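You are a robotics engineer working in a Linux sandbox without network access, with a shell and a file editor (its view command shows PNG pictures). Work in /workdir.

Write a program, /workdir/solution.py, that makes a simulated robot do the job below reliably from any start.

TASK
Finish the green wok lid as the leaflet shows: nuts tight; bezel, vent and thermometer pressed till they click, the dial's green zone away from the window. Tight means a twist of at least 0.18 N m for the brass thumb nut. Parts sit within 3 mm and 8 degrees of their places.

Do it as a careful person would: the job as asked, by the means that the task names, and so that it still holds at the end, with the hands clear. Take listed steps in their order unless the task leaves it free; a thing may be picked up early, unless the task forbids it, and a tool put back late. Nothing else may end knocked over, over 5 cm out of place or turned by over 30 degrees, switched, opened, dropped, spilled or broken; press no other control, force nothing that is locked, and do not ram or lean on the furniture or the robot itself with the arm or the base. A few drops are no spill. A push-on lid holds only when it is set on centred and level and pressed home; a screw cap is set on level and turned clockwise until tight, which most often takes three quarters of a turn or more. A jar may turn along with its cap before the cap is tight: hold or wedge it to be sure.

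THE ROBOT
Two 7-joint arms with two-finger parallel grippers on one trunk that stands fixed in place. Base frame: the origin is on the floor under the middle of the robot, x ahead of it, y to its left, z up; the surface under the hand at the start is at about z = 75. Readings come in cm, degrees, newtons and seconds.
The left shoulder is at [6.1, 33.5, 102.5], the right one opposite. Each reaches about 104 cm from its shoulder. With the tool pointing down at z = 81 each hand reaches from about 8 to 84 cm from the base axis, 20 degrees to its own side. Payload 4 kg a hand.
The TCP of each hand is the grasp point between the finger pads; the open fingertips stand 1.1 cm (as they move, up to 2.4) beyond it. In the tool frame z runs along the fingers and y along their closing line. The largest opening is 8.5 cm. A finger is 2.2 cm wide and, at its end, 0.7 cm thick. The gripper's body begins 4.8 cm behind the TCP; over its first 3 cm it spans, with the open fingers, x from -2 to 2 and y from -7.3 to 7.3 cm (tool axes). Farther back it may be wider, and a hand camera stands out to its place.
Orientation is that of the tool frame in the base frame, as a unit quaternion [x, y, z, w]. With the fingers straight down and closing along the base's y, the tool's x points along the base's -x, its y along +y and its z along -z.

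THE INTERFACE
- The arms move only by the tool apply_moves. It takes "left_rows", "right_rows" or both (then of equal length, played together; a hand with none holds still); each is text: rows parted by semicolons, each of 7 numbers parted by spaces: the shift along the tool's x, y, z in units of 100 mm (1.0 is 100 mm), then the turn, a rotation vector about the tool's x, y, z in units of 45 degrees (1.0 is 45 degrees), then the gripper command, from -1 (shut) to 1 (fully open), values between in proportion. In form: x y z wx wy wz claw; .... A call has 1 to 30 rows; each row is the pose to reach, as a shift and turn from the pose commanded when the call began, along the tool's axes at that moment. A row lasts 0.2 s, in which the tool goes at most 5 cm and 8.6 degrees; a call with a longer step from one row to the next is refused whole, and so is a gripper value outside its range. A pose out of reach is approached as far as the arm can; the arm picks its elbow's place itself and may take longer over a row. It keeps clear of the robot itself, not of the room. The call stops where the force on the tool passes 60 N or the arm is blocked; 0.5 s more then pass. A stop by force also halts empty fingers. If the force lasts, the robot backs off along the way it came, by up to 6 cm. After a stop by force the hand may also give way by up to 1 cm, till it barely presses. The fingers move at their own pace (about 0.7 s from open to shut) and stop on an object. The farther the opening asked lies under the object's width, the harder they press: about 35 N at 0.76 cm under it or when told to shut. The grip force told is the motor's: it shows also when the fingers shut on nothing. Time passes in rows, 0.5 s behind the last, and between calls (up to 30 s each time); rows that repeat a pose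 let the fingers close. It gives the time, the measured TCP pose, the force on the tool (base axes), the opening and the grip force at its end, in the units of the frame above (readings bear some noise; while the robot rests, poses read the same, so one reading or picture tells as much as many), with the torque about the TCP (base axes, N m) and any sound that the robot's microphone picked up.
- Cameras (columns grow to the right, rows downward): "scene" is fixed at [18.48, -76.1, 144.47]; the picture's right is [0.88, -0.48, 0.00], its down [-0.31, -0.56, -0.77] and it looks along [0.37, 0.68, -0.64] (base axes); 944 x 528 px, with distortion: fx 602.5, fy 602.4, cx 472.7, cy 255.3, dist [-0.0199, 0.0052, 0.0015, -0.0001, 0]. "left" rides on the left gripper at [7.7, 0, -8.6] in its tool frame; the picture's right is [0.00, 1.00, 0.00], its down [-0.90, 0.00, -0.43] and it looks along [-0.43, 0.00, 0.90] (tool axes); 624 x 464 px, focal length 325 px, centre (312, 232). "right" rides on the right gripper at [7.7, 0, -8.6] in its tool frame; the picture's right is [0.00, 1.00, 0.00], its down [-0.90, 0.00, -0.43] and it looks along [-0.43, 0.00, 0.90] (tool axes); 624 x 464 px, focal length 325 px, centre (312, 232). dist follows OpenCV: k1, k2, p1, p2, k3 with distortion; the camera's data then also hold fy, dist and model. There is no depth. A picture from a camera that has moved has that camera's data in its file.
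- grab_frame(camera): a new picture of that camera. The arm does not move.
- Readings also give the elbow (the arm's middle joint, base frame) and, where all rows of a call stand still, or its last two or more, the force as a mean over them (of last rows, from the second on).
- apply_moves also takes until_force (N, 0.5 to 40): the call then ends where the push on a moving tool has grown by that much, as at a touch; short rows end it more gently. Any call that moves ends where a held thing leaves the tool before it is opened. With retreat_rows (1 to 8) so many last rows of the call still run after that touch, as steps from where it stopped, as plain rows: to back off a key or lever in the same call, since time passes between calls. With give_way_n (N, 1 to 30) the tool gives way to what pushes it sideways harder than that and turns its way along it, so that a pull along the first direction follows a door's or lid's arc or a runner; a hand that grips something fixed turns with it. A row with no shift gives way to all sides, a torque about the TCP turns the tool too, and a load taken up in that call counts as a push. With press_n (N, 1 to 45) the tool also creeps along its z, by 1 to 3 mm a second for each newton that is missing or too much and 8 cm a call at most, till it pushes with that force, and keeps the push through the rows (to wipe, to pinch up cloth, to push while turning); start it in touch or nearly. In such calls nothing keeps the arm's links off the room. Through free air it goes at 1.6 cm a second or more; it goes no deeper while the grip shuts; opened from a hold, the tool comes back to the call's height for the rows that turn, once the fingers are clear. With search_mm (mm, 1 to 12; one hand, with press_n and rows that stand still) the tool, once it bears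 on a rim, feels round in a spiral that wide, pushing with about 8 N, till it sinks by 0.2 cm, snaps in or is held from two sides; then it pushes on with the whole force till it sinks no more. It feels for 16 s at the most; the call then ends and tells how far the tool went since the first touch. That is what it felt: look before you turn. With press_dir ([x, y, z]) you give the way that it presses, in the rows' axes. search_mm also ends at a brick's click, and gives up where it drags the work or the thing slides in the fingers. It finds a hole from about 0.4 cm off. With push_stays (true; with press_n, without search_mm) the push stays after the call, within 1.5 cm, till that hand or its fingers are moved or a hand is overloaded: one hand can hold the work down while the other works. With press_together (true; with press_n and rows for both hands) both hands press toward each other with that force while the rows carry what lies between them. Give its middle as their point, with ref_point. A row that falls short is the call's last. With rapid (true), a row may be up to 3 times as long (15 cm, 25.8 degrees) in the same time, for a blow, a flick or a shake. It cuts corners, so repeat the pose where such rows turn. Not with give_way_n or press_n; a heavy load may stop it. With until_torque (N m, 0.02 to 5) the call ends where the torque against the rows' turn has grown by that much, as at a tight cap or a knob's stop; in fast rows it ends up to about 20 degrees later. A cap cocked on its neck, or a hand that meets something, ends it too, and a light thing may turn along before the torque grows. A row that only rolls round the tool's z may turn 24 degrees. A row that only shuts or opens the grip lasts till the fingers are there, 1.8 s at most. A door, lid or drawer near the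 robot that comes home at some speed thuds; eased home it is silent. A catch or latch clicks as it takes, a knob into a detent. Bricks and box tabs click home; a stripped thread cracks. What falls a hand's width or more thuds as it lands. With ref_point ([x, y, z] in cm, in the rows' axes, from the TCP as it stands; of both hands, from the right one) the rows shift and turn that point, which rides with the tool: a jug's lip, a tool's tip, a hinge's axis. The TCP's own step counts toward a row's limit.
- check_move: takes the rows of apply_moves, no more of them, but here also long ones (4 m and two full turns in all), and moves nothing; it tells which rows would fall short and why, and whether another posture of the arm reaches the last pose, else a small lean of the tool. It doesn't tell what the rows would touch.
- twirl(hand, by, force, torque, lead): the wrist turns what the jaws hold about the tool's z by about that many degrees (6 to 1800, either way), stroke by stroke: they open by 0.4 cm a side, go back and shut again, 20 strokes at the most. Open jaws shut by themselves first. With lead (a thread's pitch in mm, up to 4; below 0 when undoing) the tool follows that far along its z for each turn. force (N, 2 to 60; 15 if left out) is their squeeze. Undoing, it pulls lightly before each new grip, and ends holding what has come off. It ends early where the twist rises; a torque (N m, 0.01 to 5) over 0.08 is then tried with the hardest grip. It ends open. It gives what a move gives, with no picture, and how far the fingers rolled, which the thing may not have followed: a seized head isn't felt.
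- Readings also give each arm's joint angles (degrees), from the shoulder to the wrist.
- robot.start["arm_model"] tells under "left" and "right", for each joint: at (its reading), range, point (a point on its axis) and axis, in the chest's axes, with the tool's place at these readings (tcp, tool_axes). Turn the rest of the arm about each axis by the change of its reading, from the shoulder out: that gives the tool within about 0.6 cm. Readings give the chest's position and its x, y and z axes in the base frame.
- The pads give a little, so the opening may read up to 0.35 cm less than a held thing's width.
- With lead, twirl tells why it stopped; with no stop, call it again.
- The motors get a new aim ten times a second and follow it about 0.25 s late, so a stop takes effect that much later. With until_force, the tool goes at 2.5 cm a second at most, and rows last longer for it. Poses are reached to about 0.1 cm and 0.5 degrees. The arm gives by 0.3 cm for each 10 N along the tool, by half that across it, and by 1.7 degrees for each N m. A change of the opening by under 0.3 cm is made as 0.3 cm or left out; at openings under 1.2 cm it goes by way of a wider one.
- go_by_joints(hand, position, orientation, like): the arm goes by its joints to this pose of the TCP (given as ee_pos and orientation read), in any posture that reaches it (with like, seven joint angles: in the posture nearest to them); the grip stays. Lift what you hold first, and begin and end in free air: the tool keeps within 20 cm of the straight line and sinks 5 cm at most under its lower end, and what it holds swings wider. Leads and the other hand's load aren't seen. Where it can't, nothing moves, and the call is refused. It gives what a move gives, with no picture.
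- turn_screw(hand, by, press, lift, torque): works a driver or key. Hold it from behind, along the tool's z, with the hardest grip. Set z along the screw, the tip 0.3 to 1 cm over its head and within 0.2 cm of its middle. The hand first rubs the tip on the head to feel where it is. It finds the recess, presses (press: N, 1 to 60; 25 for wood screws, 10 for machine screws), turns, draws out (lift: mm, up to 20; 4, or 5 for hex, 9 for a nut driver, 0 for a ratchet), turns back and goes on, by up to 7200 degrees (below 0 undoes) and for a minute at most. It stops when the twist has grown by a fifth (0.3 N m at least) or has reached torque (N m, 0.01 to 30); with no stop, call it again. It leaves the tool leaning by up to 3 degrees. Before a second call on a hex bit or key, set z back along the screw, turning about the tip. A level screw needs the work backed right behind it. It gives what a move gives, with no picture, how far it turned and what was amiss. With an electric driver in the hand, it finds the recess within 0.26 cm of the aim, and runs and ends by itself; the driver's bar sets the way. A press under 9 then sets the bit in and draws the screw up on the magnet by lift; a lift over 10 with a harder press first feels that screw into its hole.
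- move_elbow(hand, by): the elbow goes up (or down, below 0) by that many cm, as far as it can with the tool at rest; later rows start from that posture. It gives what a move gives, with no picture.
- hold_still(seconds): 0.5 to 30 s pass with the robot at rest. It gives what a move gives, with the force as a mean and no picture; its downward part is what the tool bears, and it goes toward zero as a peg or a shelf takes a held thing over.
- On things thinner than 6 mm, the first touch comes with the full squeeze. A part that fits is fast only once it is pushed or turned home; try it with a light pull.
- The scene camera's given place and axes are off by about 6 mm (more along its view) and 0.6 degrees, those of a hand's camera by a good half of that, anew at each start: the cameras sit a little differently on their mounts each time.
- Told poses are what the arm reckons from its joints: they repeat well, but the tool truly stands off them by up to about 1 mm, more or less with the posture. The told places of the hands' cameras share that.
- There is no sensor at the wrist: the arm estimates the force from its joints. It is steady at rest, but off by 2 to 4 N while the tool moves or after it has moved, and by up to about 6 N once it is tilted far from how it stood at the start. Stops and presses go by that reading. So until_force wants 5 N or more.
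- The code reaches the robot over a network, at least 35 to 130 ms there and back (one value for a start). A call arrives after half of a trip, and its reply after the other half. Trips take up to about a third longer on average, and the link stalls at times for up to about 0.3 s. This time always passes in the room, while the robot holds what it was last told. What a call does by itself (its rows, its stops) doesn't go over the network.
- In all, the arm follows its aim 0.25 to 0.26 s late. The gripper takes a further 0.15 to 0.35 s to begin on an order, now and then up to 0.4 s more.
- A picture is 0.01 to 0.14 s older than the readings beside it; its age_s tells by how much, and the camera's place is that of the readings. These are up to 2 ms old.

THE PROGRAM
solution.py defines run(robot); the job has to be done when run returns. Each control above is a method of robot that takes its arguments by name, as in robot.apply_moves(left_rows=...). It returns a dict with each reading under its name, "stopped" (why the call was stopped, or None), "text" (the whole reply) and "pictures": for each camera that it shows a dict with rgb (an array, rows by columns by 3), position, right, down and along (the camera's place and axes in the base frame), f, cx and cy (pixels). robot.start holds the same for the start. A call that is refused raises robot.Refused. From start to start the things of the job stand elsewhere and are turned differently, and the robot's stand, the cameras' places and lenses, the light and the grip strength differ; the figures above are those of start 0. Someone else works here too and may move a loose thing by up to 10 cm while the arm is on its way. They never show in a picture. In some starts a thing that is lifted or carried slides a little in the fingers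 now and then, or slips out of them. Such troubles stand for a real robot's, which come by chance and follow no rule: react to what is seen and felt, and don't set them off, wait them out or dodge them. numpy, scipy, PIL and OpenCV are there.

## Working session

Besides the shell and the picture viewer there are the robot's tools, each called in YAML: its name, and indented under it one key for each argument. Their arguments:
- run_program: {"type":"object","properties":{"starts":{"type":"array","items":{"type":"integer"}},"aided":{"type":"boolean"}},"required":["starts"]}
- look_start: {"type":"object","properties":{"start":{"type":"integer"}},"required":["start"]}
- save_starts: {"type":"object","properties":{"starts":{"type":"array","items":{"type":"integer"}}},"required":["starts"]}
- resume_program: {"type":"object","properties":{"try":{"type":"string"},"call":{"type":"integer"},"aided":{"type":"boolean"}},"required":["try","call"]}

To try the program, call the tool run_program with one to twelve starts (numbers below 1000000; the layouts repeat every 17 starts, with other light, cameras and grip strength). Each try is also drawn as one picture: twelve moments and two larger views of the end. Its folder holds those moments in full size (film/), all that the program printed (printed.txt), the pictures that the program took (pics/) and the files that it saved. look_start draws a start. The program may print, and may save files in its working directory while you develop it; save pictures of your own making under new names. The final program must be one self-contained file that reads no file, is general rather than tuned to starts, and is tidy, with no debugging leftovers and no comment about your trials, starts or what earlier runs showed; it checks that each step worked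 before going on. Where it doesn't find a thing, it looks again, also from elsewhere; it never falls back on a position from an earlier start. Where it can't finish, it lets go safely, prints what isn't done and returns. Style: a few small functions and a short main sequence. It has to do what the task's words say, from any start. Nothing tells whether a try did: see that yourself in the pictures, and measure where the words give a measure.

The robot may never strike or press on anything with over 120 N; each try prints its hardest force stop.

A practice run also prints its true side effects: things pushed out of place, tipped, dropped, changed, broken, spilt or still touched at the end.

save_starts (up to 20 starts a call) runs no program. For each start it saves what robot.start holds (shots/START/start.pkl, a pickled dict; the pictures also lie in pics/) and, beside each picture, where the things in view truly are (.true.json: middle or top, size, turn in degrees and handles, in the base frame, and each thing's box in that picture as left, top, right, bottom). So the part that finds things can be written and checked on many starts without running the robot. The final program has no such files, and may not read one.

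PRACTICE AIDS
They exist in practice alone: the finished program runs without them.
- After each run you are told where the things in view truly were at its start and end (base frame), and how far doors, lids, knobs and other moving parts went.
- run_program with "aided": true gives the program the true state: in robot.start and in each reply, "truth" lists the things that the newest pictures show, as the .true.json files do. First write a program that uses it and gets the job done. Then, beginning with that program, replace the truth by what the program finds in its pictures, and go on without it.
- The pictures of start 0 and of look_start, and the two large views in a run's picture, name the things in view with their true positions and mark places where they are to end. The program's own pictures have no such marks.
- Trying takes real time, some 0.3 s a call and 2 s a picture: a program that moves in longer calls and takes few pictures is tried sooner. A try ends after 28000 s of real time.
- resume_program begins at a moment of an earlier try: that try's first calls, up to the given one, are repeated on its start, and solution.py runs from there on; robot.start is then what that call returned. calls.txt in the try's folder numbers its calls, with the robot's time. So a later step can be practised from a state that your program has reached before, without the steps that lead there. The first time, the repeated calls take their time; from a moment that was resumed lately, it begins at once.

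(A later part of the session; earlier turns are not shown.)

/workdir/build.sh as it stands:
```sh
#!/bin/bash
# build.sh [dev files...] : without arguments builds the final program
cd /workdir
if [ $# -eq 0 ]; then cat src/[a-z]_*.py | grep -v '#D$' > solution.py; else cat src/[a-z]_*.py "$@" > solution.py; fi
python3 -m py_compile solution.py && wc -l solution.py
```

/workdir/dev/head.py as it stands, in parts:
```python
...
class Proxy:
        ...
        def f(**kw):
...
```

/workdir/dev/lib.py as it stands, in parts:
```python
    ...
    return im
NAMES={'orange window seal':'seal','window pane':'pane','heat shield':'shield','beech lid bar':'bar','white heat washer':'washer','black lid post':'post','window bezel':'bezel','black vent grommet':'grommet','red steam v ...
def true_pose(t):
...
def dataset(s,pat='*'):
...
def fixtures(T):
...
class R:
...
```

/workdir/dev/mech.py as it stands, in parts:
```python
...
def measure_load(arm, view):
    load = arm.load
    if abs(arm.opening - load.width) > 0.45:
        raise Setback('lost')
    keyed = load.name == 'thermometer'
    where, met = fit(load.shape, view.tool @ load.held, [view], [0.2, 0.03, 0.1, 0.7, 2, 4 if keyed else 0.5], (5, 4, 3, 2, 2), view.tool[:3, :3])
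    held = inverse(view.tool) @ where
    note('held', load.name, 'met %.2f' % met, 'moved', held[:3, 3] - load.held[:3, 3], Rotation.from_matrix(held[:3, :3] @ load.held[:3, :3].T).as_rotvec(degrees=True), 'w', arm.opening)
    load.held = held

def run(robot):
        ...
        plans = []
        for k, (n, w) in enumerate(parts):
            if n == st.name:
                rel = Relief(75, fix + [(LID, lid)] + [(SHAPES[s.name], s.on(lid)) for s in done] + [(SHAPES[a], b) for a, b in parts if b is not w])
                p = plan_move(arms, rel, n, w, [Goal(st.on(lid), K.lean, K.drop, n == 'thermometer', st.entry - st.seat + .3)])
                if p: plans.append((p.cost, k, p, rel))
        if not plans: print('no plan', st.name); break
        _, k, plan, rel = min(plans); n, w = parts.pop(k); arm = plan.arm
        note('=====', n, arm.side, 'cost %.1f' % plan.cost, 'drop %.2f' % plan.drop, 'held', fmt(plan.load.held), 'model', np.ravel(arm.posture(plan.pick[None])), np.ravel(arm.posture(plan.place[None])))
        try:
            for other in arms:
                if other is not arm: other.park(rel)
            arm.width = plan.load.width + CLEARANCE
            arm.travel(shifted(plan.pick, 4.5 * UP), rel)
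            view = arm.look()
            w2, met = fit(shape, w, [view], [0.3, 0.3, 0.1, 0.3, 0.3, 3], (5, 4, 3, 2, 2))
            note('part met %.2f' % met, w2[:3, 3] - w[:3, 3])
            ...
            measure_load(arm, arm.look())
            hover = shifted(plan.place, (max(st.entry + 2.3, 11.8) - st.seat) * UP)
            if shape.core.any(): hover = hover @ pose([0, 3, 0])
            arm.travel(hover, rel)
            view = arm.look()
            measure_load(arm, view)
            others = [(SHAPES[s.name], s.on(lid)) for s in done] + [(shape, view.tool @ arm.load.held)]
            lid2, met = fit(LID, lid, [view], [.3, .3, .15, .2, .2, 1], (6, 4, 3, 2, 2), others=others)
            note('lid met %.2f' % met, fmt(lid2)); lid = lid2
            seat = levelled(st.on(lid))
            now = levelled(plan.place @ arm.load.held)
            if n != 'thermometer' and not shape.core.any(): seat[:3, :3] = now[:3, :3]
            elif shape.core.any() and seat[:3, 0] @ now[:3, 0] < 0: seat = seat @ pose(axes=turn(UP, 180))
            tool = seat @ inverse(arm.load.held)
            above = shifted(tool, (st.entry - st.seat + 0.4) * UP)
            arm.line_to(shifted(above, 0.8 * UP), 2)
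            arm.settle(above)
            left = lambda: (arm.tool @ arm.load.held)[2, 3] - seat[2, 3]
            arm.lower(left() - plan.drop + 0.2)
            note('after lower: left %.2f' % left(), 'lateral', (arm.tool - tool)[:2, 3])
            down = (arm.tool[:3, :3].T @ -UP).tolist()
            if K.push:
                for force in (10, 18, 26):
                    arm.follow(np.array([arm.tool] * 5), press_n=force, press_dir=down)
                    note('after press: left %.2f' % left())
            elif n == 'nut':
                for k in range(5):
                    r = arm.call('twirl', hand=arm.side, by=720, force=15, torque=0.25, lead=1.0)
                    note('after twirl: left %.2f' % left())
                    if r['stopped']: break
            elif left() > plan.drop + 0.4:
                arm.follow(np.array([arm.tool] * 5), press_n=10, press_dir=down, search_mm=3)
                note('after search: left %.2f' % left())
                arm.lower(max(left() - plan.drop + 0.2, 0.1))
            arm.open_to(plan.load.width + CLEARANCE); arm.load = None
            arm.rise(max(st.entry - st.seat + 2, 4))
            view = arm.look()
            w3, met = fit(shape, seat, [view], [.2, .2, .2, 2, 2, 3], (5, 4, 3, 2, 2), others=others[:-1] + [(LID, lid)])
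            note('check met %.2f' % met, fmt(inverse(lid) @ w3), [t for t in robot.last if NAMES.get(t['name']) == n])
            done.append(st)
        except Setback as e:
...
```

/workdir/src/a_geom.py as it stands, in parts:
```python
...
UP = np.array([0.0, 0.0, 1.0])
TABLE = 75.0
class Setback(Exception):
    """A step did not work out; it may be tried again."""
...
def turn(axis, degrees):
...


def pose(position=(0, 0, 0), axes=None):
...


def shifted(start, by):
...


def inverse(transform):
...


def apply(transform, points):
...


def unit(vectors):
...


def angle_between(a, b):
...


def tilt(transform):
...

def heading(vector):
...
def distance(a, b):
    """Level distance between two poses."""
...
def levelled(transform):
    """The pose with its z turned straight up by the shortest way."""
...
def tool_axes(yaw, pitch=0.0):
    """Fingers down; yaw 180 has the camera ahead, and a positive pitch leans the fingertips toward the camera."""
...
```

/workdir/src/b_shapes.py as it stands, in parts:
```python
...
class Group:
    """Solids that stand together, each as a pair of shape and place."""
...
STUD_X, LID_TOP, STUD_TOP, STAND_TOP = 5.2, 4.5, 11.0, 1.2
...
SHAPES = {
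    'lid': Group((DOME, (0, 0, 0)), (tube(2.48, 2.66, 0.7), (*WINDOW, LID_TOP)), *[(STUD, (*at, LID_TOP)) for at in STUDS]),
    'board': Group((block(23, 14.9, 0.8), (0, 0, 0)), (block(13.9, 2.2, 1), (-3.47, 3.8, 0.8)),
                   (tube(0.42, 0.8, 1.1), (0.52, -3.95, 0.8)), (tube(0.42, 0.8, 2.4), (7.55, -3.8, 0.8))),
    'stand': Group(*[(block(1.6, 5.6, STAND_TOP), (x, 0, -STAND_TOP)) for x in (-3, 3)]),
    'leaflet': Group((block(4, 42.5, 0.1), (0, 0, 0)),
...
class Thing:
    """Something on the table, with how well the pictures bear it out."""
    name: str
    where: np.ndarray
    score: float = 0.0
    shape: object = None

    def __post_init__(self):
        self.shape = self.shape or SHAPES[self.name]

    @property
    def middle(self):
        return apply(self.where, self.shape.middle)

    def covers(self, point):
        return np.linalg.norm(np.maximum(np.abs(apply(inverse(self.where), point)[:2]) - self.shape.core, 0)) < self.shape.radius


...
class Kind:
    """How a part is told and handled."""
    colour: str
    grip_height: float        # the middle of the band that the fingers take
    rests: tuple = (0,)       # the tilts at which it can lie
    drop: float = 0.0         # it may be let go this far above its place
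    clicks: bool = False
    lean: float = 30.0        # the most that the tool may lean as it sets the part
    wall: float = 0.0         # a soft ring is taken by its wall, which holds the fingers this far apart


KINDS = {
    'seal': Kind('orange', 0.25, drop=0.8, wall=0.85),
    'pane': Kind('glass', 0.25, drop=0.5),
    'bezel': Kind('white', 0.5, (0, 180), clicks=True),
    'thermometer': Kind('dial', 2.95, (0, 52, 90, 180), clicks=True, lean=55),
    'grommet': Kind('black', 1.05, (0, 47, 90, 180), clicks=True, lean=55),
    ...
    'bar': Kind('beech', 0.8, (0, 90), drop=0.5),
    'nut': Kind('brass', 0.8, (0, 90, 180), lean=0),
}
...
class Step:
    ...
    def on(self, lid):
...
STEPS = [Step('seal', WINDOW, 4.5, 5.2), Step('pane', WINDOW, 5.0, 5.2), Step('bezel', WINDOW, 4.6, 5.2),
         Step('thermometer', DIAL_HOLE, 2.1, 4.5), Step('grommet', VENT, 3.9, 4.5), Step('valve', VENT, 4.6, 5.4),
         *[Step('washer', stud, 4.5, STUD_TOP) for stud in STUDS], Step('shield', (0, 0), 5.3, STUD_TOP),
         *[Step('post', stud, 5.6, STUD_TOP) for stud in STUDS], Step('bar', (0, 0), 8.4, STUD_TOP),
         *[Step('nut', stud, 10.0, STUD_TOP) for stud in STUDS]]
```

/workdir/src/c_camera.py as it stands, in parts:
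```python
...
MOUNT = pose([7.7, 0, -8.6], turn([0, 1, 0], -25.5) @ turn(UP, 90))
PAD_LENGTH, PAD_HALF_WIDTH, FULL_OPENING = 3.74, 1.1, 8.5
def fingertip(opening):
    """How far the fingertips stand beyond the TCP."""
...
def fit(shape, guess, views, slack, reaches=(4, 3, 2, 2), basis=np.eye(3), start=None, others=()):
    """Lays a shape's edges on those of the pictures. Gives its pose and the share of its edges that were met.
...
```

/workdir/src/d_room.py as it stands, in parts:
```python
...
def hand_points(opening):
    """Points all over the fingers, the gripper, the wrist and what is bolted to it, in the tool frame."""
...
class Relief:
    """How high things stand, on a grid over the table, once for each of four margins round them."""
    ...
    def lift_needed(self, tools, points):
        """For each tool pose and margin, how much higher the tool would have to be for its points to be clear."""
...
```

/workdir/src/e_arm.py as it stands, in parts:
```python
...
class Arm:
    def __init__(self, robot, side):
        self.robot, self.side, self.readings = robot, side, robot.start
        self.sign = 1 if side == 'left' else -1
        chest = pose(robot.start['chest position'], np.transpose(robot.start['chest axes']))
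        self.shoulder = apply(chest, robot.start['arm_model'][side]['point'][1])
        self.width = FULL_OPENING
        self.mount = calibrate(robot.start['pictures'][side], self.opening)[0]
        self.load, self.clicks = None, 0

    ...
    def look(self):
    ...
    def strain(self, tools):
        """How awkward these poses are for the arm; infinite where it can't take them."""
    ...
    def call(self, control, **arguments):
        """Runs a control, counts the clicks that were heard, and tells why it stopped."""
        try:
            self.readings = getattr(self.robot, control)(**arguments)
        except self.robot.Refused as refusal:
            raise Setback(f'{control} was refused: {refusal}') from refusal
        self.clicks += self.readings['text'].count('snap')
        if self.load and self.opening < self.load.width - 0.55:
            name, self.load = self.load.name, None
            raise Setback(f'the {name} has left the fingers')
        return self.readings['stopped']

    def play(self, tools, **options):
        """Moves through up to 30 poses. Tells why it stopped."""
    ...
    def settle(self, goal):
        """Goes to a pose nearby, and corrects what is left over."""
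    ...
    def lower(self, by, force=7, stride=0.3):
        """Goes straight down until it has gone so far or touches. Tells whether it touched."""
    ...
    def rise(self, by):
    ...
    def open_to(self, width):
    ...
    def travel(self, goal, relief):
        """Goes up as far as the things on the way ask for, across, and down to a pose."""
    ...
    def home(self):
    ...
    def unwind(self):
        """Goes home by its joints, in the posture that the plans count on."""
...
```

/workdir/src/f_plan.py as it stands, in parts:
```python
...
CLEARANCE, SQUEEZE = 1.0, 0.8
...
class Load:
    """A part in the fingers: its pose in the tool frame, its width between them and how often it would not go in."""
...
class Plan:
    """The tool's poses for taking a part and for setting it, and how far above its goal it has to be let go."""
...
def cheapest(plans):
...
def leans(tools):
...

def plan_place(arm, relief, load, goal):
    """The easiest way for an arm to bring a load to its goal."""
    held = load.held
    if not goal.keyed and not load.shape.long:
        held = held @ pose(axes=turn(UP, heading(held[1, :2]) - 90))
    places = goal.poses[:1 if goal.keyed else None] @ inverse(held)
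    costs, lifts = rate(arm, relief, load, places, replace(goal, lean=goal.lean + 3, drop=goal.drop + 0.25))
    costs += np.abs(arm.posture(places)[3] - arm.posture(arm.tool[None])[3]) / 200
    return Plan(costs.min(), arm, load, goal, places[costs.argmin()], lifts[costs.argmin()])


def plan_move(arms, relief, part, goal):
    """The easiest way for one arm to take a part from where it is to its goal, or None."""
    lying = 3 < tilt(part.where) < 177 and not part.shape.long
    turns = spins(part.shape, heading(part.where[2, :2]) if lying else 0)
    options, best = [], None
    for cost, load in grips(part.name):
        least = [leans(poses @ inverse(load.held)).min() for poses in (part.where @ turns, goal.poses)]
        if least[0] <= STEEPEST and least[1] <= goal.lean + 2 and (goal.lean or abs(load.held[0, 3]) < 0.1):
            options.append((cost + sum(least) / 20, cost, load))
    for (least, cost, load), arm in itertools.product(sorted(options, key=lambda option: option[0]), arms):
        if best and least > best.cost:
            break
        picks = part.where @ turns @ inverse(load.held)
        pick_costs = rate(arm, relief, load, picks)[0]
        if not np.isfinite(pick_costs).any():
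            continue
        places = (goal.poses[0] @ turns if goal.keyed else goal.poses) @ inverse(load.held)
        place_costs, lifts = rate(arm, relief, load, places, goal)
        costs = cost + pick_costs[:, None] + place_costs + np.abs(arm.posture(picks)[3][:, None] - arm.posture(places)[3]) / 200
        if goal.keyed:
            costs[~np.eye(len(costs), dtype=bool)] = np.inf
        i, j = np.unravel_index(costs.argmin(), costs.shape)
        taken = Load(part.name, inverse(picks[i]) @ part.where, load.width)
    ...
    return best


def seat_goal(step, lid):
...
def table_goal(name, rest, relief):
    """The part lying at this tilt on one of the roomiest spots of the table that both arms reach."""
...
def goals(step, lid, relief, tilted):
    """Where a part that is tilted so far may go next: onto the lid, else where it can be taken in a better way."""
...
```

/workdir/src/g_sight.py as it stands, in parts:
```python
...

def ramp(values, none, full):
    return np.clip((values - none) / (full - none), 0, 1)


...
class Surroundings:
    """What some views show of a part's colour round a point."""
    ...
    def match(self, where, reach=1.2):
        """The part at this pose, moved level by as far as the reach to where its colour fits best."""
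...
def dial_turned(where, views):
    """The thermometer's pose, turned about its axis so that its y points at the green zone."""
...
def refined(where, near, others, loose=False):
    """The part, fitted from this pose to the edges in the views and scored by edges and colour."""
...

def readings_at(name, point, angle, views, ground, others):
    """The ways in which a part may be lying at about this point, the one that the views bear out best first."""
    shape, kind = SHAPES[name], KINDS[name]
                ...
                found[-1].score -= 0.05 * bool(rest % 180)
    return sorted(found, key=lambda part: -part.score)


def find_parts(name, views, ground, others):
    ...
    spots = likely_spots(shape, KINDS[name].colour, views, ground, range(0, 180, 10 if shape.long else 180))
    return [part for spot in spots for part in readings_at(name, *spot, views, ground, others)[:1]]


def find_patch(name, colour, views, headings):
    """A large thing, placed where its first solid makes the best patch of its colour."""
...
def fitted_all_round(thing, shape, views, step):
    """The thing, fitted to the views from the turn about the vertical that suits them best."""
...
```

```bash
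cd /workdir; cat > src/h_bench.py <<'EOF'


# ---------------------------------------------------------------- keeping track of the table

LOOKOUTS = [(50, 38, 0), (50, 10, 0), (68, 10, 25), (68, 38, 25)]
FAINT, RECOGNISED, SURE = 0.8, 0.95, 1.15


class Bench:
    """The arms and what is known of the table: the lid with what is mounted on it, the fixtures and the loose parts."""

    def __init__(self, robot):
        self.arms = [Arm(robot, side) for side in ('left', 'right')]
        self.lid, self.fixtures, self.parts, self.done, self.tours = None, {}, [], [], 0

    @property
    def holder(self):
        return next((arm for arm in self.arms if arm.load), None)

    @property
    def wanted(self):
        return [step.name for step in STEPS if step not in self.done]

    @property
    def assembly(self):
        return Group(*SHAPES['lid'].members, *[(SHAPES[step.name], (*step.spot, step.seat)) for step in self.done])

    @property
    def ground(self):
        return Relief([self.lid, self.fixtures['board']])

    def things(self, but=None):
        return [thing for thing in (self.lid, *self.fixtures.values(), *self.parts) if thing and thing is not but]

    def relief(self, but=None):
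        return Relief(self.things(but))

    def tick_off(self, step):
        self.done.append(step)
        self.lid.shape = self.assembly
        self.parts = [part for part in self.parts if distance(part.where, step.on(self.lid)) > 1]

    def go(self, arm, tool):
        """Takes one arm to a pose, once the other is out of its way."""
        relief = self.relief()
        for other in self.arms:
            if other is not arm:
                other.park(relief)
        arm.travel(tool, relief)

    def park(self):
        for arm in self.arms:
            try:
                arm.park(self.relief())
            except Setback:
                arm.unwind()

    def tour(self):
        """Pictures of the whole table, each time from other places than the last."""
        back, inward = np.array([(0, 0), (5, 12), (3, -6)][self.tours % 3])
        self.tours += 1
        views = []
        for arm, (x, y, pitch) in itertools.product(self.arms, LOOKOUTS):
            arm.width = arm.width if arm.load else FULL_OPENING
            self.go(arm, pose([x - back, (y - inward) * arm.sign, TABLE + 26], tool_axes(180, pitch)))
            views.append(arm.look())
        return views

    def survey(self):
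        """Finds everything afresh."""
        views = self.tour()
        lid = fitted_all_round(find_patch('lid', 'green', views, (0,)), self.assembly, views, 10)
        board = fitted_all_round(find_patch('board', 'pine', views, range(0, 180, 10)), SHAPES['board'], views, 180)
        note('survey lid %.2f' % lid.score, fmt(lid.where), 'board %.2f' % board.score, fmt(board.where))  #D
        if lid.score < 0.25:
            raise Setback('the lid is not made out')
        self.lid, self.parts = lid, []
        self.fixtures.update(board=board, leaflet=find_patch('leaflet', 'print', views, range(-10, 11, 2)))
        wanted, ground = self.wanted, self.ground
        if self.holder:
            wanted.remove(self.holder.load.name)
        found = [part for name in dict.fromkeys(wanted) for part in find_parts(name, views, ground, self.things())]
        for part in sorted(found, key=lambda part: -part.score):
            taken = any(other.covers(part.middle) or part.covers(other.middle) for other in self.parts)
            if part.score > FAINT: note('   ', part.name, '%.2f' % part.score, fmt(part.where), 'sure' * part.sure, 'x' * (taken or part.name not in wanted))  #D
            if part.score > FAINT and part.name in wanted and not taken:
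                wanted.remove(part.name)
                self.parts.append(part)
                if part.name == 'shield' and part.score > SURE and part.where[2, 3] > TABLE + 1:
                    self.fixtures.setdefault('stand', Thing('stand', part.where))

    def views_of(self, point):
        """Two close pictures of a point, from different sides."""
        aims = itertools.product(range(0, 360, 15), (-25, 0, 25))
        tools = np.array([pose(point, tool_axes(*aim)) @ pose([0.5, 0, -8.5]) for aim in aims])
        lifts = np.maximum(self.relief().lift_needed(tools, hand_points(FULL_OPENING))[:, -1], 0)
        tools[:, 2, 3] += lifts
        rays = (tools @ MOUNT)[:, :3, 2]
        costs = np.array([arm.strain(tools) + lifts + distance(arm.tool, tools[0]) / 100 for arm in self.arms])
        costs = costs[:, :, None] + costs[:, None] + np.abs(angle_between(rays[:, None], rays) - 65) / 8
        index, *pair = np.unravel_index(costs.argmin(), costs.shape)
        if not np.isfinite(costs.min()):
            raise Setback('it is out of reach')
        arm, views = self.arms[index], []
        arm.width = FULL_OPENING
        for tool in tools[pair]:
            self.go(arm, tool)
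            views.append(arm.look())
        return views

    def scrutinise(self, part):
        """Makes sure from nearby where a part is and how it lies."""
        views = self.views_of(part.middle)
        self.parts.remove(part)
        seen = best_reading(part.name, part.middle, heading(part.where[:3, 0]), views, self.ground, self.things())
        note('scrutinised', part.name, '%.2f' % seen.score, fmt(seen.where), 'tilt %.0f' % tilt(seen.where), seen.sure)  #D
        if seen.score < RECOGNISED:
            raise Setback(f'the {part.name} is not where it seemed to be')
        self.parts.append(replace(seen, sure=True))

    def follow_lid(self, views, others=()):
        """Measures the lid again, since it slides a little under the work."""
        flat = pose([*self.lid.where[:2, 3], TABLE], turn(UP, heading(self.lid.where[:3, 0])))
        where, met = fit(self.lid.shape, flat, views, [0.4, 0.4, 0.15, 0.2, 0.2, 1.5], (8, 6, 4, 3, 2, 2), others=others)
        note('lid met %.2f' % met, fmt(where))  #D
        if met < 0.25:
            raise Setback('the lid is not where it was')
        self.lid.where = where
EOF
cat > src/i_work.py <<'EOF'


# ---------------------------------------------------------------- taking a part

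def sighted(bench, arm, part):
    """The part, measured once more from where the hand is."""
    others = bench.things(but=part)
    near = Surroundings(part.name, part.middle, [arm.look()], others)
    seen = refined(near.match(part.where).where, near, others, loose=3 < tilt(part.where) < 177)
    note('sighted %.2f' % seen.score, seen.where[:3, 3] - part.where[:3, 3], fmt(seen.where))  #D
    if seen.score < RECOGNISED or distance(seen.where, part.where) > 1:
        raise Setback(f'the {part.name} is not where it was')
    return seen


def inspect_load(arm):
    """Measures how the part sits in the fingers, where it may have slid or tipped. Gives the picture."""
    load, view = arm.load, arm.look()
    axis = view.tool[:3, :3] @ load.held[:3, 2]
    across = unit(np.cross(view.tool[:3, 1], axis))
    roll = 4 if load.shape.long or KINDS[load.name].wall else 0.5
    slack = [0.25, 0.03, 0.12, roll, 3, 4 if load.name == 'thermometer' else 0.3]
    tips, view.held, fits = pose([0, 0, fingertip(load.width) - 0.4]), [], []
    for x, z, pitch in itertools.product((0, -0.4, 0.4), (0, 0.4), (0, -12, 12)):
        guess = view.tool @ tips @ pose([x, 0, z], turn([0, 1, 0], pitch)) @ inverse(tips) @ load.held
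        where, met = fit(load.shape, guess, [view], slack, (5, 4, 3, 2, 2), np.c_[across, np.cross(axis, across), axis])
        fits.append(Thing(load.name, where, met + 0.05 * (not fits)))
    view.held = [max(fits, key=lambda part: part.score)]
    old = load.held  #D
    load.held = inverse(view.tool) @ view.held[0].where
    note('held', load.name, 'met %.2f' % (fits[0].score - .05), 'best %d %.2f' % (fits.index(view.held[0]), max(f.score for f in fits[1:])), 'moved', load.held[:3, 3] - old[:3, 3], Rotation.from_matrix(load.held[:3, :3] @ old[:3, :3].T).as_rotvec(degrees=True), 'w', arm.opening)  #D
    return view


def pick(bench, plan):
    arm, load = plan.arm, plan.load
    arm.width = load.width + CLEARANCE
    bench.go(arm, shifted(plan.pick, 4.5 * UP))
    part = sighted(bench, arm, plan.part)
    tool = part.where @ inverse(load.held)
    if angle_between(tool[:3, 1], plan.pick[:3, 1]) > 15:
        raise Setback(f'the {part.name} has been turned')
    arm.settle(shifted(tool, 2 * UP))
    arm.lower(arm.tool[2, 3] - tool[2, 3])
    if arm.tool[2, 3] > tool[2, 3] + 0.4:
        raise Setback(f'something is in the way of the {part.name}')
    arm.open_to(load.width - SQUEEZE)
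    if abs(arm.opening - load.width) > 0.5:
        arm.open_to(max(arm.opening, load.width) + CLEARANCE)
        raise Setback(f'the fingers did not get the {part.name}')
    load.held[[0, 2], 3] = (inverse(arm.tool) @ part.where)[[0, 2], 3]
    arm.load = load
    bench.parts.remove(plan.part)
    arm.rise(4)
    inspect_load(arm)


def plan_fetch(bench, step):
    """The easiest way to take one of the parts that a step needs, straight to the lid if that can be done."""
    parts = [part for part in bench.parts if part.name == step.name]
    plans = []
    for part in parts:
        relief = bench.relief(but=part)
        ways = (plan_move(bench.arms, relief, part, goal) for goal in goals(step, bench.lid, relief, tilt(part.where)))
        plan = next(filter(None, ways), None)
        if plan:
            plans.append(replace(plan, cost=plan.cost + 50 * (plan.goal.step is not step) + 100 * (part.score < SURE)))
    if not plans:
        raise Setback(f'the {step.name} cannot be taken' if parts else f'the {step.name} is not to be seen')
    return cheapest(plans)


def fetch(bench, step):
    for part in [part for part in bench.parts if part.name == step.name and not part.sure][:1]:
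        bench.scrutinise(part)
    plan = plan_fetch(bench, step)
    note('===== fetch', step.name, plan.arm.side, 'cost %.1f' % plan.cost, 'from', fmt(plan.part.where), 'held', fmt(plan.load.held), 'leans %.0f %.0f' % (leans(plan.pick), leans(plan.place)))  #D
    pick(bench, plan)
    return plan.arm


# ---------------------------------------------------------------- setting it

def route(bench, arm, step):
    """Where the part in the fingers goes: onto the lid if it is held well for that, else onto the table."""
    relief, load = bench.relief(), arm.load
    options = [goal for goal in goals(step, bench.lid, relief, 360) if not goal.step or load.misses < 2]
    options.append(replace(table_goal(load.name, 180 - tilt(load.held), relief), drop=1.5))
    plan = next(filter(None, (cheapest([plan_place(arm, relief, load, goal)]) for goal in options)), None)
    if not plan:
        raise Setback(f'there is no room for the {load.name}')
    note('route', 'seat' if plan.goal.step is step else 'hole' if plan.goal.step else 'table', 'cost %.1f drop %.2f lean %.0f' % (plan.cost, plan.drop, leans(plan.place)))  #D
    return plan


def release(arm):
    """Lets go and draws back far enough to see the part."""
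    load, arm.load = arm.load, None
    part = Thing(load.name, arm.tool @ load.held, SURE)
    arm.open_to(load.width + CLEARANCE)
    return part


def set_down(bench, plan):
    arm, where = plan.arm, plan.place @ plan.load.held
    bench.go(arm, shifted(plan.place, (plan.drop + 3) * UP))
    inspect_load(arm)
    arm.settle(shifted(where @ inverse(arm.load.held), (plan.drop + 1) * UP))
    arm.lower(1.3, stride=0.15)
    bench.parts.append(release(arm))
    arm.rise(4)


def seating_pose(bench, plan):
    """The tool's pose that has the load on its seat, by the latest measurements of both."""
    held = plan.arm.load.held
    seat, planned = levelled(plan.goal.step.on(bench.lid)), levelled(plan.place @ held)
    if plan.load.shape.long:
        seat = seat @ pose(axes=turn(UP, 180 * (seat[:3, 0] @ planned[:3, 0] < 0)))
    elif not plan.goal.keyed:
        seat[:3, :3] = planned[:3, :3]
    return seat @ inverse(held)


def line_up(bench, plan):
    """Brings the load to just above its place. Gives the tool's pose that seats it, or None if it has slid too far."""
    arm, step = plan.arm, plan.goal.step
    high = max(step.entry + 3.3, STUD_TOP + 1) - step.seat
    bench.go(arm, shifted(plan.place, high * UP) @ pose([0, 3 * plan.load.shape.long, 0]))
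    for above in 1.4, 0.4:
        view = inspect_load(arm)
        if above > 1 or not plan.load.shape.long:
            bench.follow_lid([view])
        tool = seating_pose(bench, plan)
        if angle_between(tool[:3, 2], plan.place[:3, 2]) > 7 or not suits(arm.load, plan.goal):
            return None
        arm.settle(shifted(tool, (step.depth + above) * UP))
    return tool


def enter(plan, tool):
    """Lowers the load, and feels for the opening if it bears on the rim. Tells whether it went in."""
    arm, step = plan.arm, plan.goal.step

    def left():
        return arm.tool[2, 3] - tool[2, 3]

    arm.lower(left() - plan.drop + 0.2)
    note('after lower: left %.2f' % left(), 'lateral', (arm.tool - tool)[:2, 3])  #D
    outside = max(plan.drop + 0.35, step.depth - 0.6)
    if left() > outside and step.name != 'nut':
        arm.play(np.array([arm.tool] * 5), press_n=10, search_mm=3, press_dir=(-UP @ arm.tool[:3, :3]).tolist())
        note('after search: left %.2f' % left(), 'lateral', (arm.tool - tool)[:2, 3])  #D
        if outside > left() > plan.drop + 0.2:
            arm.lower(left() - plan.drop + 0.2)
            note('after lower: left %.2f' % left())  #D
    return left() < max(outside, step.depth - 0.6, 1.4 * (step.name == 'nut'), 0.9)


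def tighten(arm):
    """Screws down the nut between the fingers until the twist is reached."""
    for _ in range(6):
        stopped = arm.call('twirl', hand=arm.side, by=720, force=15, torque=TWIST, lead=1.0)
        arm.width = arm.opening
        if stopped:
            arm.fastened = 'torque' in stopped
            break


def insert(bench, plan, step):
    """Sets the load on the lid, and pushes or screws it home if that is its own place. Tells whether it is there."""
    arm, load = plan.arm, plan.load
    tool = line_up(bench, plan)
    if tool is None or not enter(plan, tool):
        load.misses += 1
        arm.rise(3)
        return False
    if step.name == 'nut':
        arm.load = None
        tighten(arm)
    else:
        if KINDS[step.name].locks and plan.goal.step is step:
            arm.lower(arm.tool[2, 3] - tool[2, 3] + 1.3, force=22, stride=0.1)
            note('after push: left %.2f' % (arm.tool - tool)[2, 3], arm.fastened)  #D
        release(arm)
    arm.rise(load.shape.height + 3)
    return True


# ---------------------------------------------------------------- making sure that it is home

TWIST = 0.25


def seen_in_place(bench, step, views):
    """The part as it shows on its seat or above it, in the lid's own frame."""
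    shape, seat = SHAPES[step.name], step.on(bench.lid)
    bench.follow_lid(views, [Thing(step.name, seat)])
    found, slack = [], [0.06, 0.06, 0.15, 3, 3, 5 if step.name == 'thermometer' else 0.3]
    for gap in np.arange(0, step.depth + 0.4, 0.3):
        where = shifted(step.on(bench.lid), gap * UP)
        where = dial_turned(where, views) if step.name == 'thermometer' else where
        found.append(Thing(step.name, *fit(shape, where, views, slack, others=[bench.lid])))
    part = max(found, key=lambda part: part.score - 0.02 * (part.where[2, 3] - seat[2, 3]))
    colour = Surroundings(step.name, part.middle, views, [bench.lid]).match(part.where, 0).score
    note('in place? met %.2f colour %.2f' % (part.score, colour), fmt(inverse(step.on(bench.lid)) @ part.where), np.array([f.score for f in found[:8]]))  #D
    return replace(part, score=part.score + colour, sure=True)


def empty_hand_over(bench, step, gap, width, depth):
    """Brings an empty hand down over a part on the lid, its fingertips so deep below the part's top."""
    held = pose([0, 0, fingertip(width) + SHAPES[step.name].height - depth], tool_axes(0).T)
    goal, relief = replace(seat_goal(step, bench.lid), keyed=False), bench.relief()
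    plans = [plan_place(arm, relief, Load(step.name, held, width), goal) for arm in bench.arms]
    plan = cheapest(replace(plan, cost=plan.cost + distance(plan.arm.tool, plan.place) / 10) for plan in plans)
    if not plan:
        raise Setback(f'the hand does not get at the {step.name}')
    plan.arm.width = width
    bench.go(plan.arm, shifted(plan.place, (gap + depth + 3) * UP))
    plan.arm.settle(shifted(plan.place, (gap + depth + 0.5) * UP))
    return plan.arm


def drive_home(bench, step, gap, force):
    """Screws a nut down further, or pushes any other part down with the fingertips. Gives a picture of it."""
    shape = SHAPES[step.name]
    if step.name == 'nut':
        arm = empty_hand_over(bench, step, gap, 2 * shape.radius + CLEARANCE, 0.85)
        arm.lower(1.35)
        tighten(arm)
    else:
        arm = empty_hand_over(bench, step, gap, max(1.2, 2 * shape.radius - 2), 0)
        arm.lower(gap + 1.1 + 0.03 * force, force=force if KINDS[step.name].locks else force / 3, stride=0.1)
    arm.rise(4)
    return arm.look()


def secure(bench, step, views):
    """Checks a part on the lid and helps it home. Tells whether it is; a part that has to be set anew counts as loose."""
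    for force in 30, 40, None:
        part = seen_in_place(bench, step, views)
        if part.score < IN_PLACE[step.name]:
            raise Setback(f'the {step.name} is not on its place')
        off = inverse(step.on(bench.lid)) @ part.where
        fastened = any(arm.fastened for arm in bench.arms)
        if step.name == 'thermometer' and abs(heading(off[:3, 0])) > 5 and not fastened:
            break
        if off[2, 3] < 0.3 and tilt(off) < 6 and (fastened or not KINDS[step.name].locks):
            return True
        if force:
            views = [drive_home(bench, step, max(off[2, 3], 0), force)]
    bench.parts = [other for other in bench.parts if distance(other.where, part.where) > 1] + [part]
    return False


IN_PLACE = dict.fromkeys(KINDS, 0.5)


# ---------------------------------------------------------------- the job

MOST_MOVES = 12


def advance(bench, step):
    """Takes a step's part one move further. Tells whether it is home."""
    arm = bench.holder or fetch(bench, step)
    plan = route(bench, arm, step)
    if not plan.goal.step:
        set_down(bench, plan)
        return False
    return insert(bench, plan, step) and secure(bench, step, [arm.look()])


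def take_stock(bench, step):
    """Looks at everything afresh. If the step's part is not on the table, tells whether it is home on the lid."""
    bench.park()
    bench.survey()
    seat = step.on(bench.lid)
    loose = [part for part in bench.parts if part.name == step.name and part.score > SURE and distance(part.where, seat) > 0.4]
    if bench.holder or len(loose) >= bench.wanted.count(step.name):
        return False
    views = bench.views_of(apply(seat, SHAPES[step.name].middle))
    return seen_in_place(bench, step, views).score > IN_PLACE[step.name] and secure(bench, step, views)


def mount(bench, step):
    """Gets one part home, in as many moves as it takes. Tells whether it did."""
    move = advance if bench.lid else take_stock
    for arm in bench.arms:
        arm.fastened = False
    for _ in range(MOST_MOVES):
        try:
            if move(bench, step):
                bench.tick_off(step)
                note('DONE', step.name)  #D
                return True
            move = advance
        except Setback as setback:
            print(f'{step.name}: {setback}')
            note('SETBACK', step.name, setback)  #D
            move = take_stock
    return False


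def give_up(bench, step):
    print('Not done:', ', '.join(bench.wanted))
    if bench.holder:
        bench.holder.load.misses = 2
        set_down(bench, route(bench, bench.holder, step))


def run(robot):
    bench = Bench(robot)
    try:
        for arm in bench.arms:
            arm.unwind()
        for step in STEPS:
            if not mount(bench, step):
                give_up(bench, step)
                break
        bench.park()
    except Setback as setback:
        print(f'Stopped, as {setback}. Not done:', ', '.join(bench.wanted) or 'moving the hands clear')
EOF
python3 - <<'EOF'
import re
def sub(f,a,b):
    s=open(f).read(); assert a in s,(f,a); open(f,'w').write(s.replace(a,b))
sub('src/b_shapes.py','''    shape: object = None

''','''    shape: object = None
    sure: bool = False

''')
sub('src/b_shapes.py','    clicks: bool = False\n','    locks: bool = False       # it has to click or be screwed tight\n')
s=open('src/b_shapes.py').read().replace('clicks=True','locks=True').replace("(0, 90, 180), lean=0)","(0, 90, 180), locks=True, lean=0)"); open('src/b_shapes.py','w').write(s)
sub('src/e_arm.py','self.load, self.clicks = None, 0','self.load, self.fastened = None, False')
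sub('src/e_arm.py',"self.clicks += self.readings['text'].count('snap')","self.fastened |= 'snap' in self.readings['text']")
sub('src/e_arm.py','Runs a control, counts the clicks that were heard, and tells why it stopped.','Runs a control, listens for a click, and tells why it stopped.')
sub('src/f_plan.py','''def plan_place(arm, relief, load, goal):''','''def suits(load, goal):
    """A part that is to be screwed on has to lie on the axis of the wrist."""
    return goal.lean > 0 or (abs(load.held[0, 3]) < 0.2 and tilt(load.held) > 176)


def plan_place(arm, relief, load, goal):''')
sub('src/f_plan.py',"least[1] <= goal.lean + 2 and (goal.lean or abs(load.held[0, 3]) < 0.1):","least[1] <= goal.lean + 2 and suits(load, goal):")
sub('src/f_plan.py',"    return Plan(costs.min(), arm, load, goal,","    return Plan(costs.min() if suits(load, goal) else np.inf, arm, load, goal,")
sub('src/g_sight.py','''def readings_at(name, point, angle, views, ground, others):
    """The ways in which a part may be lying at about this point, the one that the views bear out best first."""''','''def best_reading(name, point, angle, views, ground, others):
    """Of the ways in which a part may be lying at about this point, the one that the views bear out best."""''')
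sub('src/g_sight.py','''    return sorted(found, key=lambda part: -part.score)
''','''    best = max(found, key=lambda part: part.score, default=Thing(name, pose(point)))
    rival = max((part.score for part in found if abs(tilt(part.where) - tilt(best.where)) > 30), default=0)
    return replace(best, sure=best.score > max(rival + 0.12, SURE))
''')
sub('src/g_sight.py',"[part for spot in spots for part in readings_at(name, *spot, views, ground, others)[:1]]","[best_reading(name, *spot, views, ground, others) for spot in spots]")
sub('src/h_bench.py',"FAINT, RECOGNISED, SURE = 0.8, 0.95, 1.15\n","")
sub('src/g_sight.py',"def ramp(values","FAINT, RECOGNISED, SURE = 0.8, 0.95, 1.15    # scores of a find\n\n\ndef ramp(values")
EOF
cat > /tmp/t1.py <<'EOF'
exec(open('dev/lib.py').read())
def note(*a): print(*a)
def fmt(T): return '%s ax%s h%.1f' % (T[:3, 3], T[:2, 2] * 57.3, heading(T[:3, 0]))
np.set_printoptions(precision=2)
for s in map(int,sys.argv[1:]):
    views,T=dataset(s,'survey*')
    b=Bench(R(load(f'runs/006_start{s}/start.pkl'))); b.tour=lambda: views
    t0=time.time(); b.survey(); print('time',time.time()-t0)
    for st in STEPS[:3]:
        t0=time.time(); p=plan_fetch(b,st); print(st.name,p.cost,p.arm.side,time.time()-t0)
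        p.arm.load=p.load; b.parts.remove(p.part); t0=time.time(); route(b,p.arm,st); p.arm.load=None; b.tick_off(st); print(time.time()-t0)
EOF
python3 /tmp/t1.py 17 30
```

```text
survey lid 0.65 [67.72 -6.06 74.99] ax[0.16 0.16] h-87.6 board 0.61 [65.29 19.5  75.  ] ax[-0.01 -0.  ] h0.0Traceback (most recent call last):
  File "/tmp/t1.py", line 8, in <module>
    t0=time.time(); b.survey(); print('time',time.time()-t0)
                    ~~~~~~~~^^
  File "/workdir/src/h_bench.py", line 84, in survey
    if part.score > FAINT: note('   ', part.name, '%.2f' % part.score, fmt(part.where), 'sure' * part.sure, 'x' * (taken or part.name not in wanted))  #D
                                                                                        ~~~~~~~^~~~~~~~~~~
TypeError: can't multiply sequence by non-int of type 'numpy.bool'
```

```bash
cd /workdir; sed -i "s/'sure' \* part.sure, 'x' \* (taken or part.name not in wanted)/'sure' * bool(part.sure), 'x' * bool(taken or part.name not in wanted)/" src/h_bench.py; python3 /tmp/t1.py 17 30
```

```text
survey lid 0.65 [67.72 -6.06 74.99] ax[0.16 0.16] h-87.6 board 0.61 [65.29 19.5  75.  ] ax[-0.01 -0.  ] h0.0
    shield 1.83 [ 75.74 -31.51  76.21] ax[0.   0.02] h90.1 sure 
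    nut 1.72 [ 70.28 -24.72  75.01] ax[-0. -0.] h0.0 sure 
    bar 1.67 [ 62.73 -36.23  75.02] ax[-0.01  0.02] h124.7 sure 
    pane 1.64 [65.96 23.39 76.8 ] ax[0. 0.] h-0.0 sure 
    post 1.60 [ 47.69 -43.68  75.01] ax[-0.  0.] h0.0 sure 
    post 1.55 [ 42.72 -25.52  74.99] ax[-0.01  0.01] h0.0 sure 
    washer 1.54 [49.79 -3.55 75.  ] ax[0. 0.] h-0.0 sure 
    seal 1.53 [57.78 23.78 76.79] ax[ 0. -0.] h0.0 sure 
    washer 1.53 [ 52.75 -27.44  75.  ] ax[-0. -0.] h-0.0 sure 
    nut 1.52 [ 53.56 -39.94  75.01] ax[0.01 0.  ] h-0.0 sure 
    thermometer 1.47 [45.07  8.18 75.  ] ax[-0.01  0.  ] h-43.6 sure 
    valve 1.46 [60.55  7.76 77.  ] ax[-0.   -0.01] h-0.0  
    grommet 1.40 [86.71 28.9  74.98] ax[-0. -0.] h-0.0 sure 
    bezel 1.37 [63.84 33.46 74.98] ax[-0.03  0.03] h0.0 sure 
    post 0.98 [63.66 50.67 77.8 ] ax[-0.  0.] h0.0  x
    grommet 0.93 [ 48.1  -43.53  75.  ] ax[0.01 0.  ] h-0.0  x
    thermometer 0.92 [ 75.74 -36.73  78.62] ax[0.01 0.01] h-96.0  x
    grommet 0.91 [ 42.85 -25.51  76.49] ax[-0. -0.] h-0.0  x
    shield 0.88 [ 91.11 -57.38  76.2 ] ax[-0.  0.] h-0.6  x
    thermometer 0.86 [66.26 23.32 80.4 ] ax[-0. -0.] h-159.0  x
    thermometer 0.82 [ 75.75 -26.4   78.61] ax[0.   0.01] h78.0  x
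    post 0.80 [86.86 28.97 75.  ] ax[-0.01  0.  ] h0.0  x
time 25.182170867919922
seal 3.191680198532358 left 0.5085351467132568
route seat cost 1.5 drop 0.62 lean 0
0.049009084701538086
pane 0.6188175737677366 left 0.19692063331604004
route seat cost 1.1 drop 0.22 lean 0
0.04918646812438965
bezel 6.171834601974892 left 1.3637502193450928
route seat cost 6.5 drop 0.00 lean 0
0.0609431266784668
survey lid 0.61 [60.31 -6.02 74.93] ax[-0.08  0.07] h-89.7 board 0.56 [60.19 19.47 75.05] ax[-0.17  0.11] h0.0
    post 1.58 [ 54.08 -45.76  75.  ] ax[-0.01  0.  ] h0.0 sure 
    nut 1.56 [ 55.03 -26.62  75.  ] ax[-0.  0.] h0.0 sure 
    shield 1.55 [ 70.86 -31.56  76.21] ax[0.   0.03] h90.1 sure 
    nut 1.54 [ 41.61 -23.64  74.99] ax[-0. -0.] h-0.0 sure 
    valve 1.48 [58.3  17.72 75.88] ax[ 0. -0.] h0.0  
    seal 1.47 [53.   23.25 76.84] ax[-0.    0.01] h0.0 sure 
    bar 1.47 [ 61.99 -34.97  75.  ] ax[-0.02  0.02] h73.5 sure 
    washer 1.41 [ 52.22 -33.39  75.  ] ax[ 0. -0.] h0.0 sure 
    grommet 1.36 [58.68 11.21 76.19] ax[ -6.84 -56.89] h-6.9 sure x
    post 1.34 [38.68 -4.2  74.95] ax[ 0.01 -0.  ] h0.0 sure 
    washer 1.33 [ 76.75 -24.17  75.  ] ax[-0. -0.] h-0.0 sure 
    thermometer 1.33 [38.07 14.46 75.01] ax[-0. -0.] h-64.0 sure 
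    pane 1.33 [60.77 23.3  76.84] ax[ 0. -0.] h0.0 sure 
    bezel 1.28 [46.95 14.57 75.55] ax[-10.25  -0.57] h-0.1 sure 
    grommet 0.95 [ 54.23 -45.68  76.5 ] ax[-0.01 -0.  ] h-0.0  x
    thermometer 0.92 [ 70.93 -36.91  78.61] ax[0. 0.] h-90.0  x
    post 0.92 [58.11 51.05 77.8 ] ax[ 0. -0.] h0.0  x
    thermometer 0.87 [65.16 45.3  78.6 ] ax[ 0. -0.] h33.0  x
    grommet 0.86 [38.75 -4.21 76.49] ax[-0.  0.] h0.0  x
    shield 0.86 [ 91.23 -57.47  76.2 ] ax[-0.  0.] h-0.4  x
time 25.93778920173645
seal 3.174785735653235 left 0.581641435623169
route seat cost 1.5 drop 0.61 lean 0
0.04924154281616211
pane 0.9659067712113962 left 0.22335314750671387
route seat cost 0.9 drop 0.21 lean 0
0.047841787338256836
bezel 7.165741379768682 right 3.5650453567504883
route seat cost 6.4 drop 0.00 lean 0
0.06211090087890625
```

```bash
cd /workdir; python3 - <<'EOF'
def sub(f,a,b):
    s=open(f).read(); assert a in s,(f,a); open(f,'w').write(s.replace(a,b))
sub('src/b_shapes.py','''        return np.linalg.norm(np.maximum(np.abs(apply(inverse(self.where), point)[:2]) - self.shape.core, 0)) < self.shape.radius
''','''        x, y, z = np.abs(np.r_[(point - self.middle)[:2], 0] @ self.where[:3, :3])
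        return np.linalg.norm(np.maximum([x, y] - self.shape.core, 0)) < self.shape.radius and z < self.shape.height
''')
sub('src/i_work.py','''    for part in [part for part in bench.parts if part.name == step.name and not part.sure][:1]:
        bench.scrutinise(part)
    plan = plan_fetch(bench, step)
''','''    plan = plan_fetch(bench, step)
    while not plan.part.sure:
        bench.scrutinise(plan.part)
        plan = plan_fetch(bench, step)
''')
EOF
cat > dev/short.py <<'EOF'
del STEPS[NSTEPS:]
EOF
sed -i 's/^del STEPS\[NSTEPS:\]/del STEPS[6:]/' dev/short.py
./build.sh dev/short.py dev/head.py
```

```text
1521 solution.py
```

run_program:
  starts: [2]
  aided: true

```text
start 2: the program ran to its end; ended at 661 s after 286 calls; force stops 0; side effects: none; picture: runs/010_start2/film.png
truly, at the start (base frame, cm): green wok lid middle [67.2, 2.7, 80.5], turned -85.0 degrees; orange window seal middle [58.1, 33.3, 77.0], turned -90.0 degrees; window pane middle [65.8, 33.6, 77.0], turned -94.0 degrees; heat shield middle [75.8, -21.5, 76.3], turned -90.0 degrees; beech lid bar middle [64.7, -17.3, 75.8], turned -1.0 degrees; white heat washer middle [61.7, -31.0, 75.4], turned -173.0 degrees; black lid post middle [51.9, -34.5, 76.4], turned 35.0 degrees; white heat washer middle [74.8, -36.9, 75.4], turned 40.0 degrees; black lid post middle [59.4, -37.7, 76.4], turned -51.0 degrees; window bezel middle [77.2, 23.9, 76.2], turned 93.0 degrees; black vent grommet middle [47.4, 1.3, 75.7], turned -5.0 degrees; red steam valve middle [59.8, 42.6, 76.0], turned 88.0 degrees; lid thermometer middle [62.4, 26.9, 77.6], turned -167.0 degrees; brass thumb nut middle [81.7, -29.3, 75.7], turned 92.0 degrees; brass thumb nut middle [42.6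, -23.8, 75.7], turned 68.0 degrees
truly, at the end (base frame, cm): green wok lid middle [67.2, 2.6, 80.5], turned -85.0 degrees; window pane middle [61.7, 2.1, 80.2], turned -13.0 degrees; beech lid bar middle [64.7, -17.3, 75.8], turned -1.0 degrees; white heat washer middle [61.7, -31.0, 75.4], turned -173.0 degrees; black lid post middle [51.9, -34.5, 76.4], turned 35.0 degrees; black lid post middle [59.4, -37.7, 76.4], turned -51.0 degrees; window bezel middle [61.6, 2.2, 80.2], turned 67.0 degrees; black vent grommet middle [47.4, 1.3, 75.7], turned -5.0 degrees; red steam valve middle [59.8, 42.6, 76.0], turned 88.0 degrees; lid thermometer middle [72.8, -0.6, 80.6], turned 78.0 degrees; brass thumb nut middle [42.6, -23.8, 75.7], turned 68.0 degrees; eye nut middle [56.3, 54.4, 77.0], turned -90.0 degrees; eye nut middle [56.3, 61.2, 77.0], turned -90.0 degrees; green grip end middle [63.3, 54.4, 76.5], turned -90.0 degrees; black grip end middle [63.3, 61.2, 76.5], turned -90.0 degrees; green long grip middle [70.8, 54.4, 78.1], turned -90.0 degrees
pane: the pane is not where it was
bezel: the left arm did not get through: stopped in row 3 (left hand): the held thing left the tool; the commanded pose is now the measured one
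thermometer: the thermometer is not where it was
thermometer: the thermometer is not where it was
thermometer: the thermometer is not where it was
thermometer: the thermometer is not where it was
thermometer: the thermometer is not where it was
Not done: thermometer, grommet, valve
```

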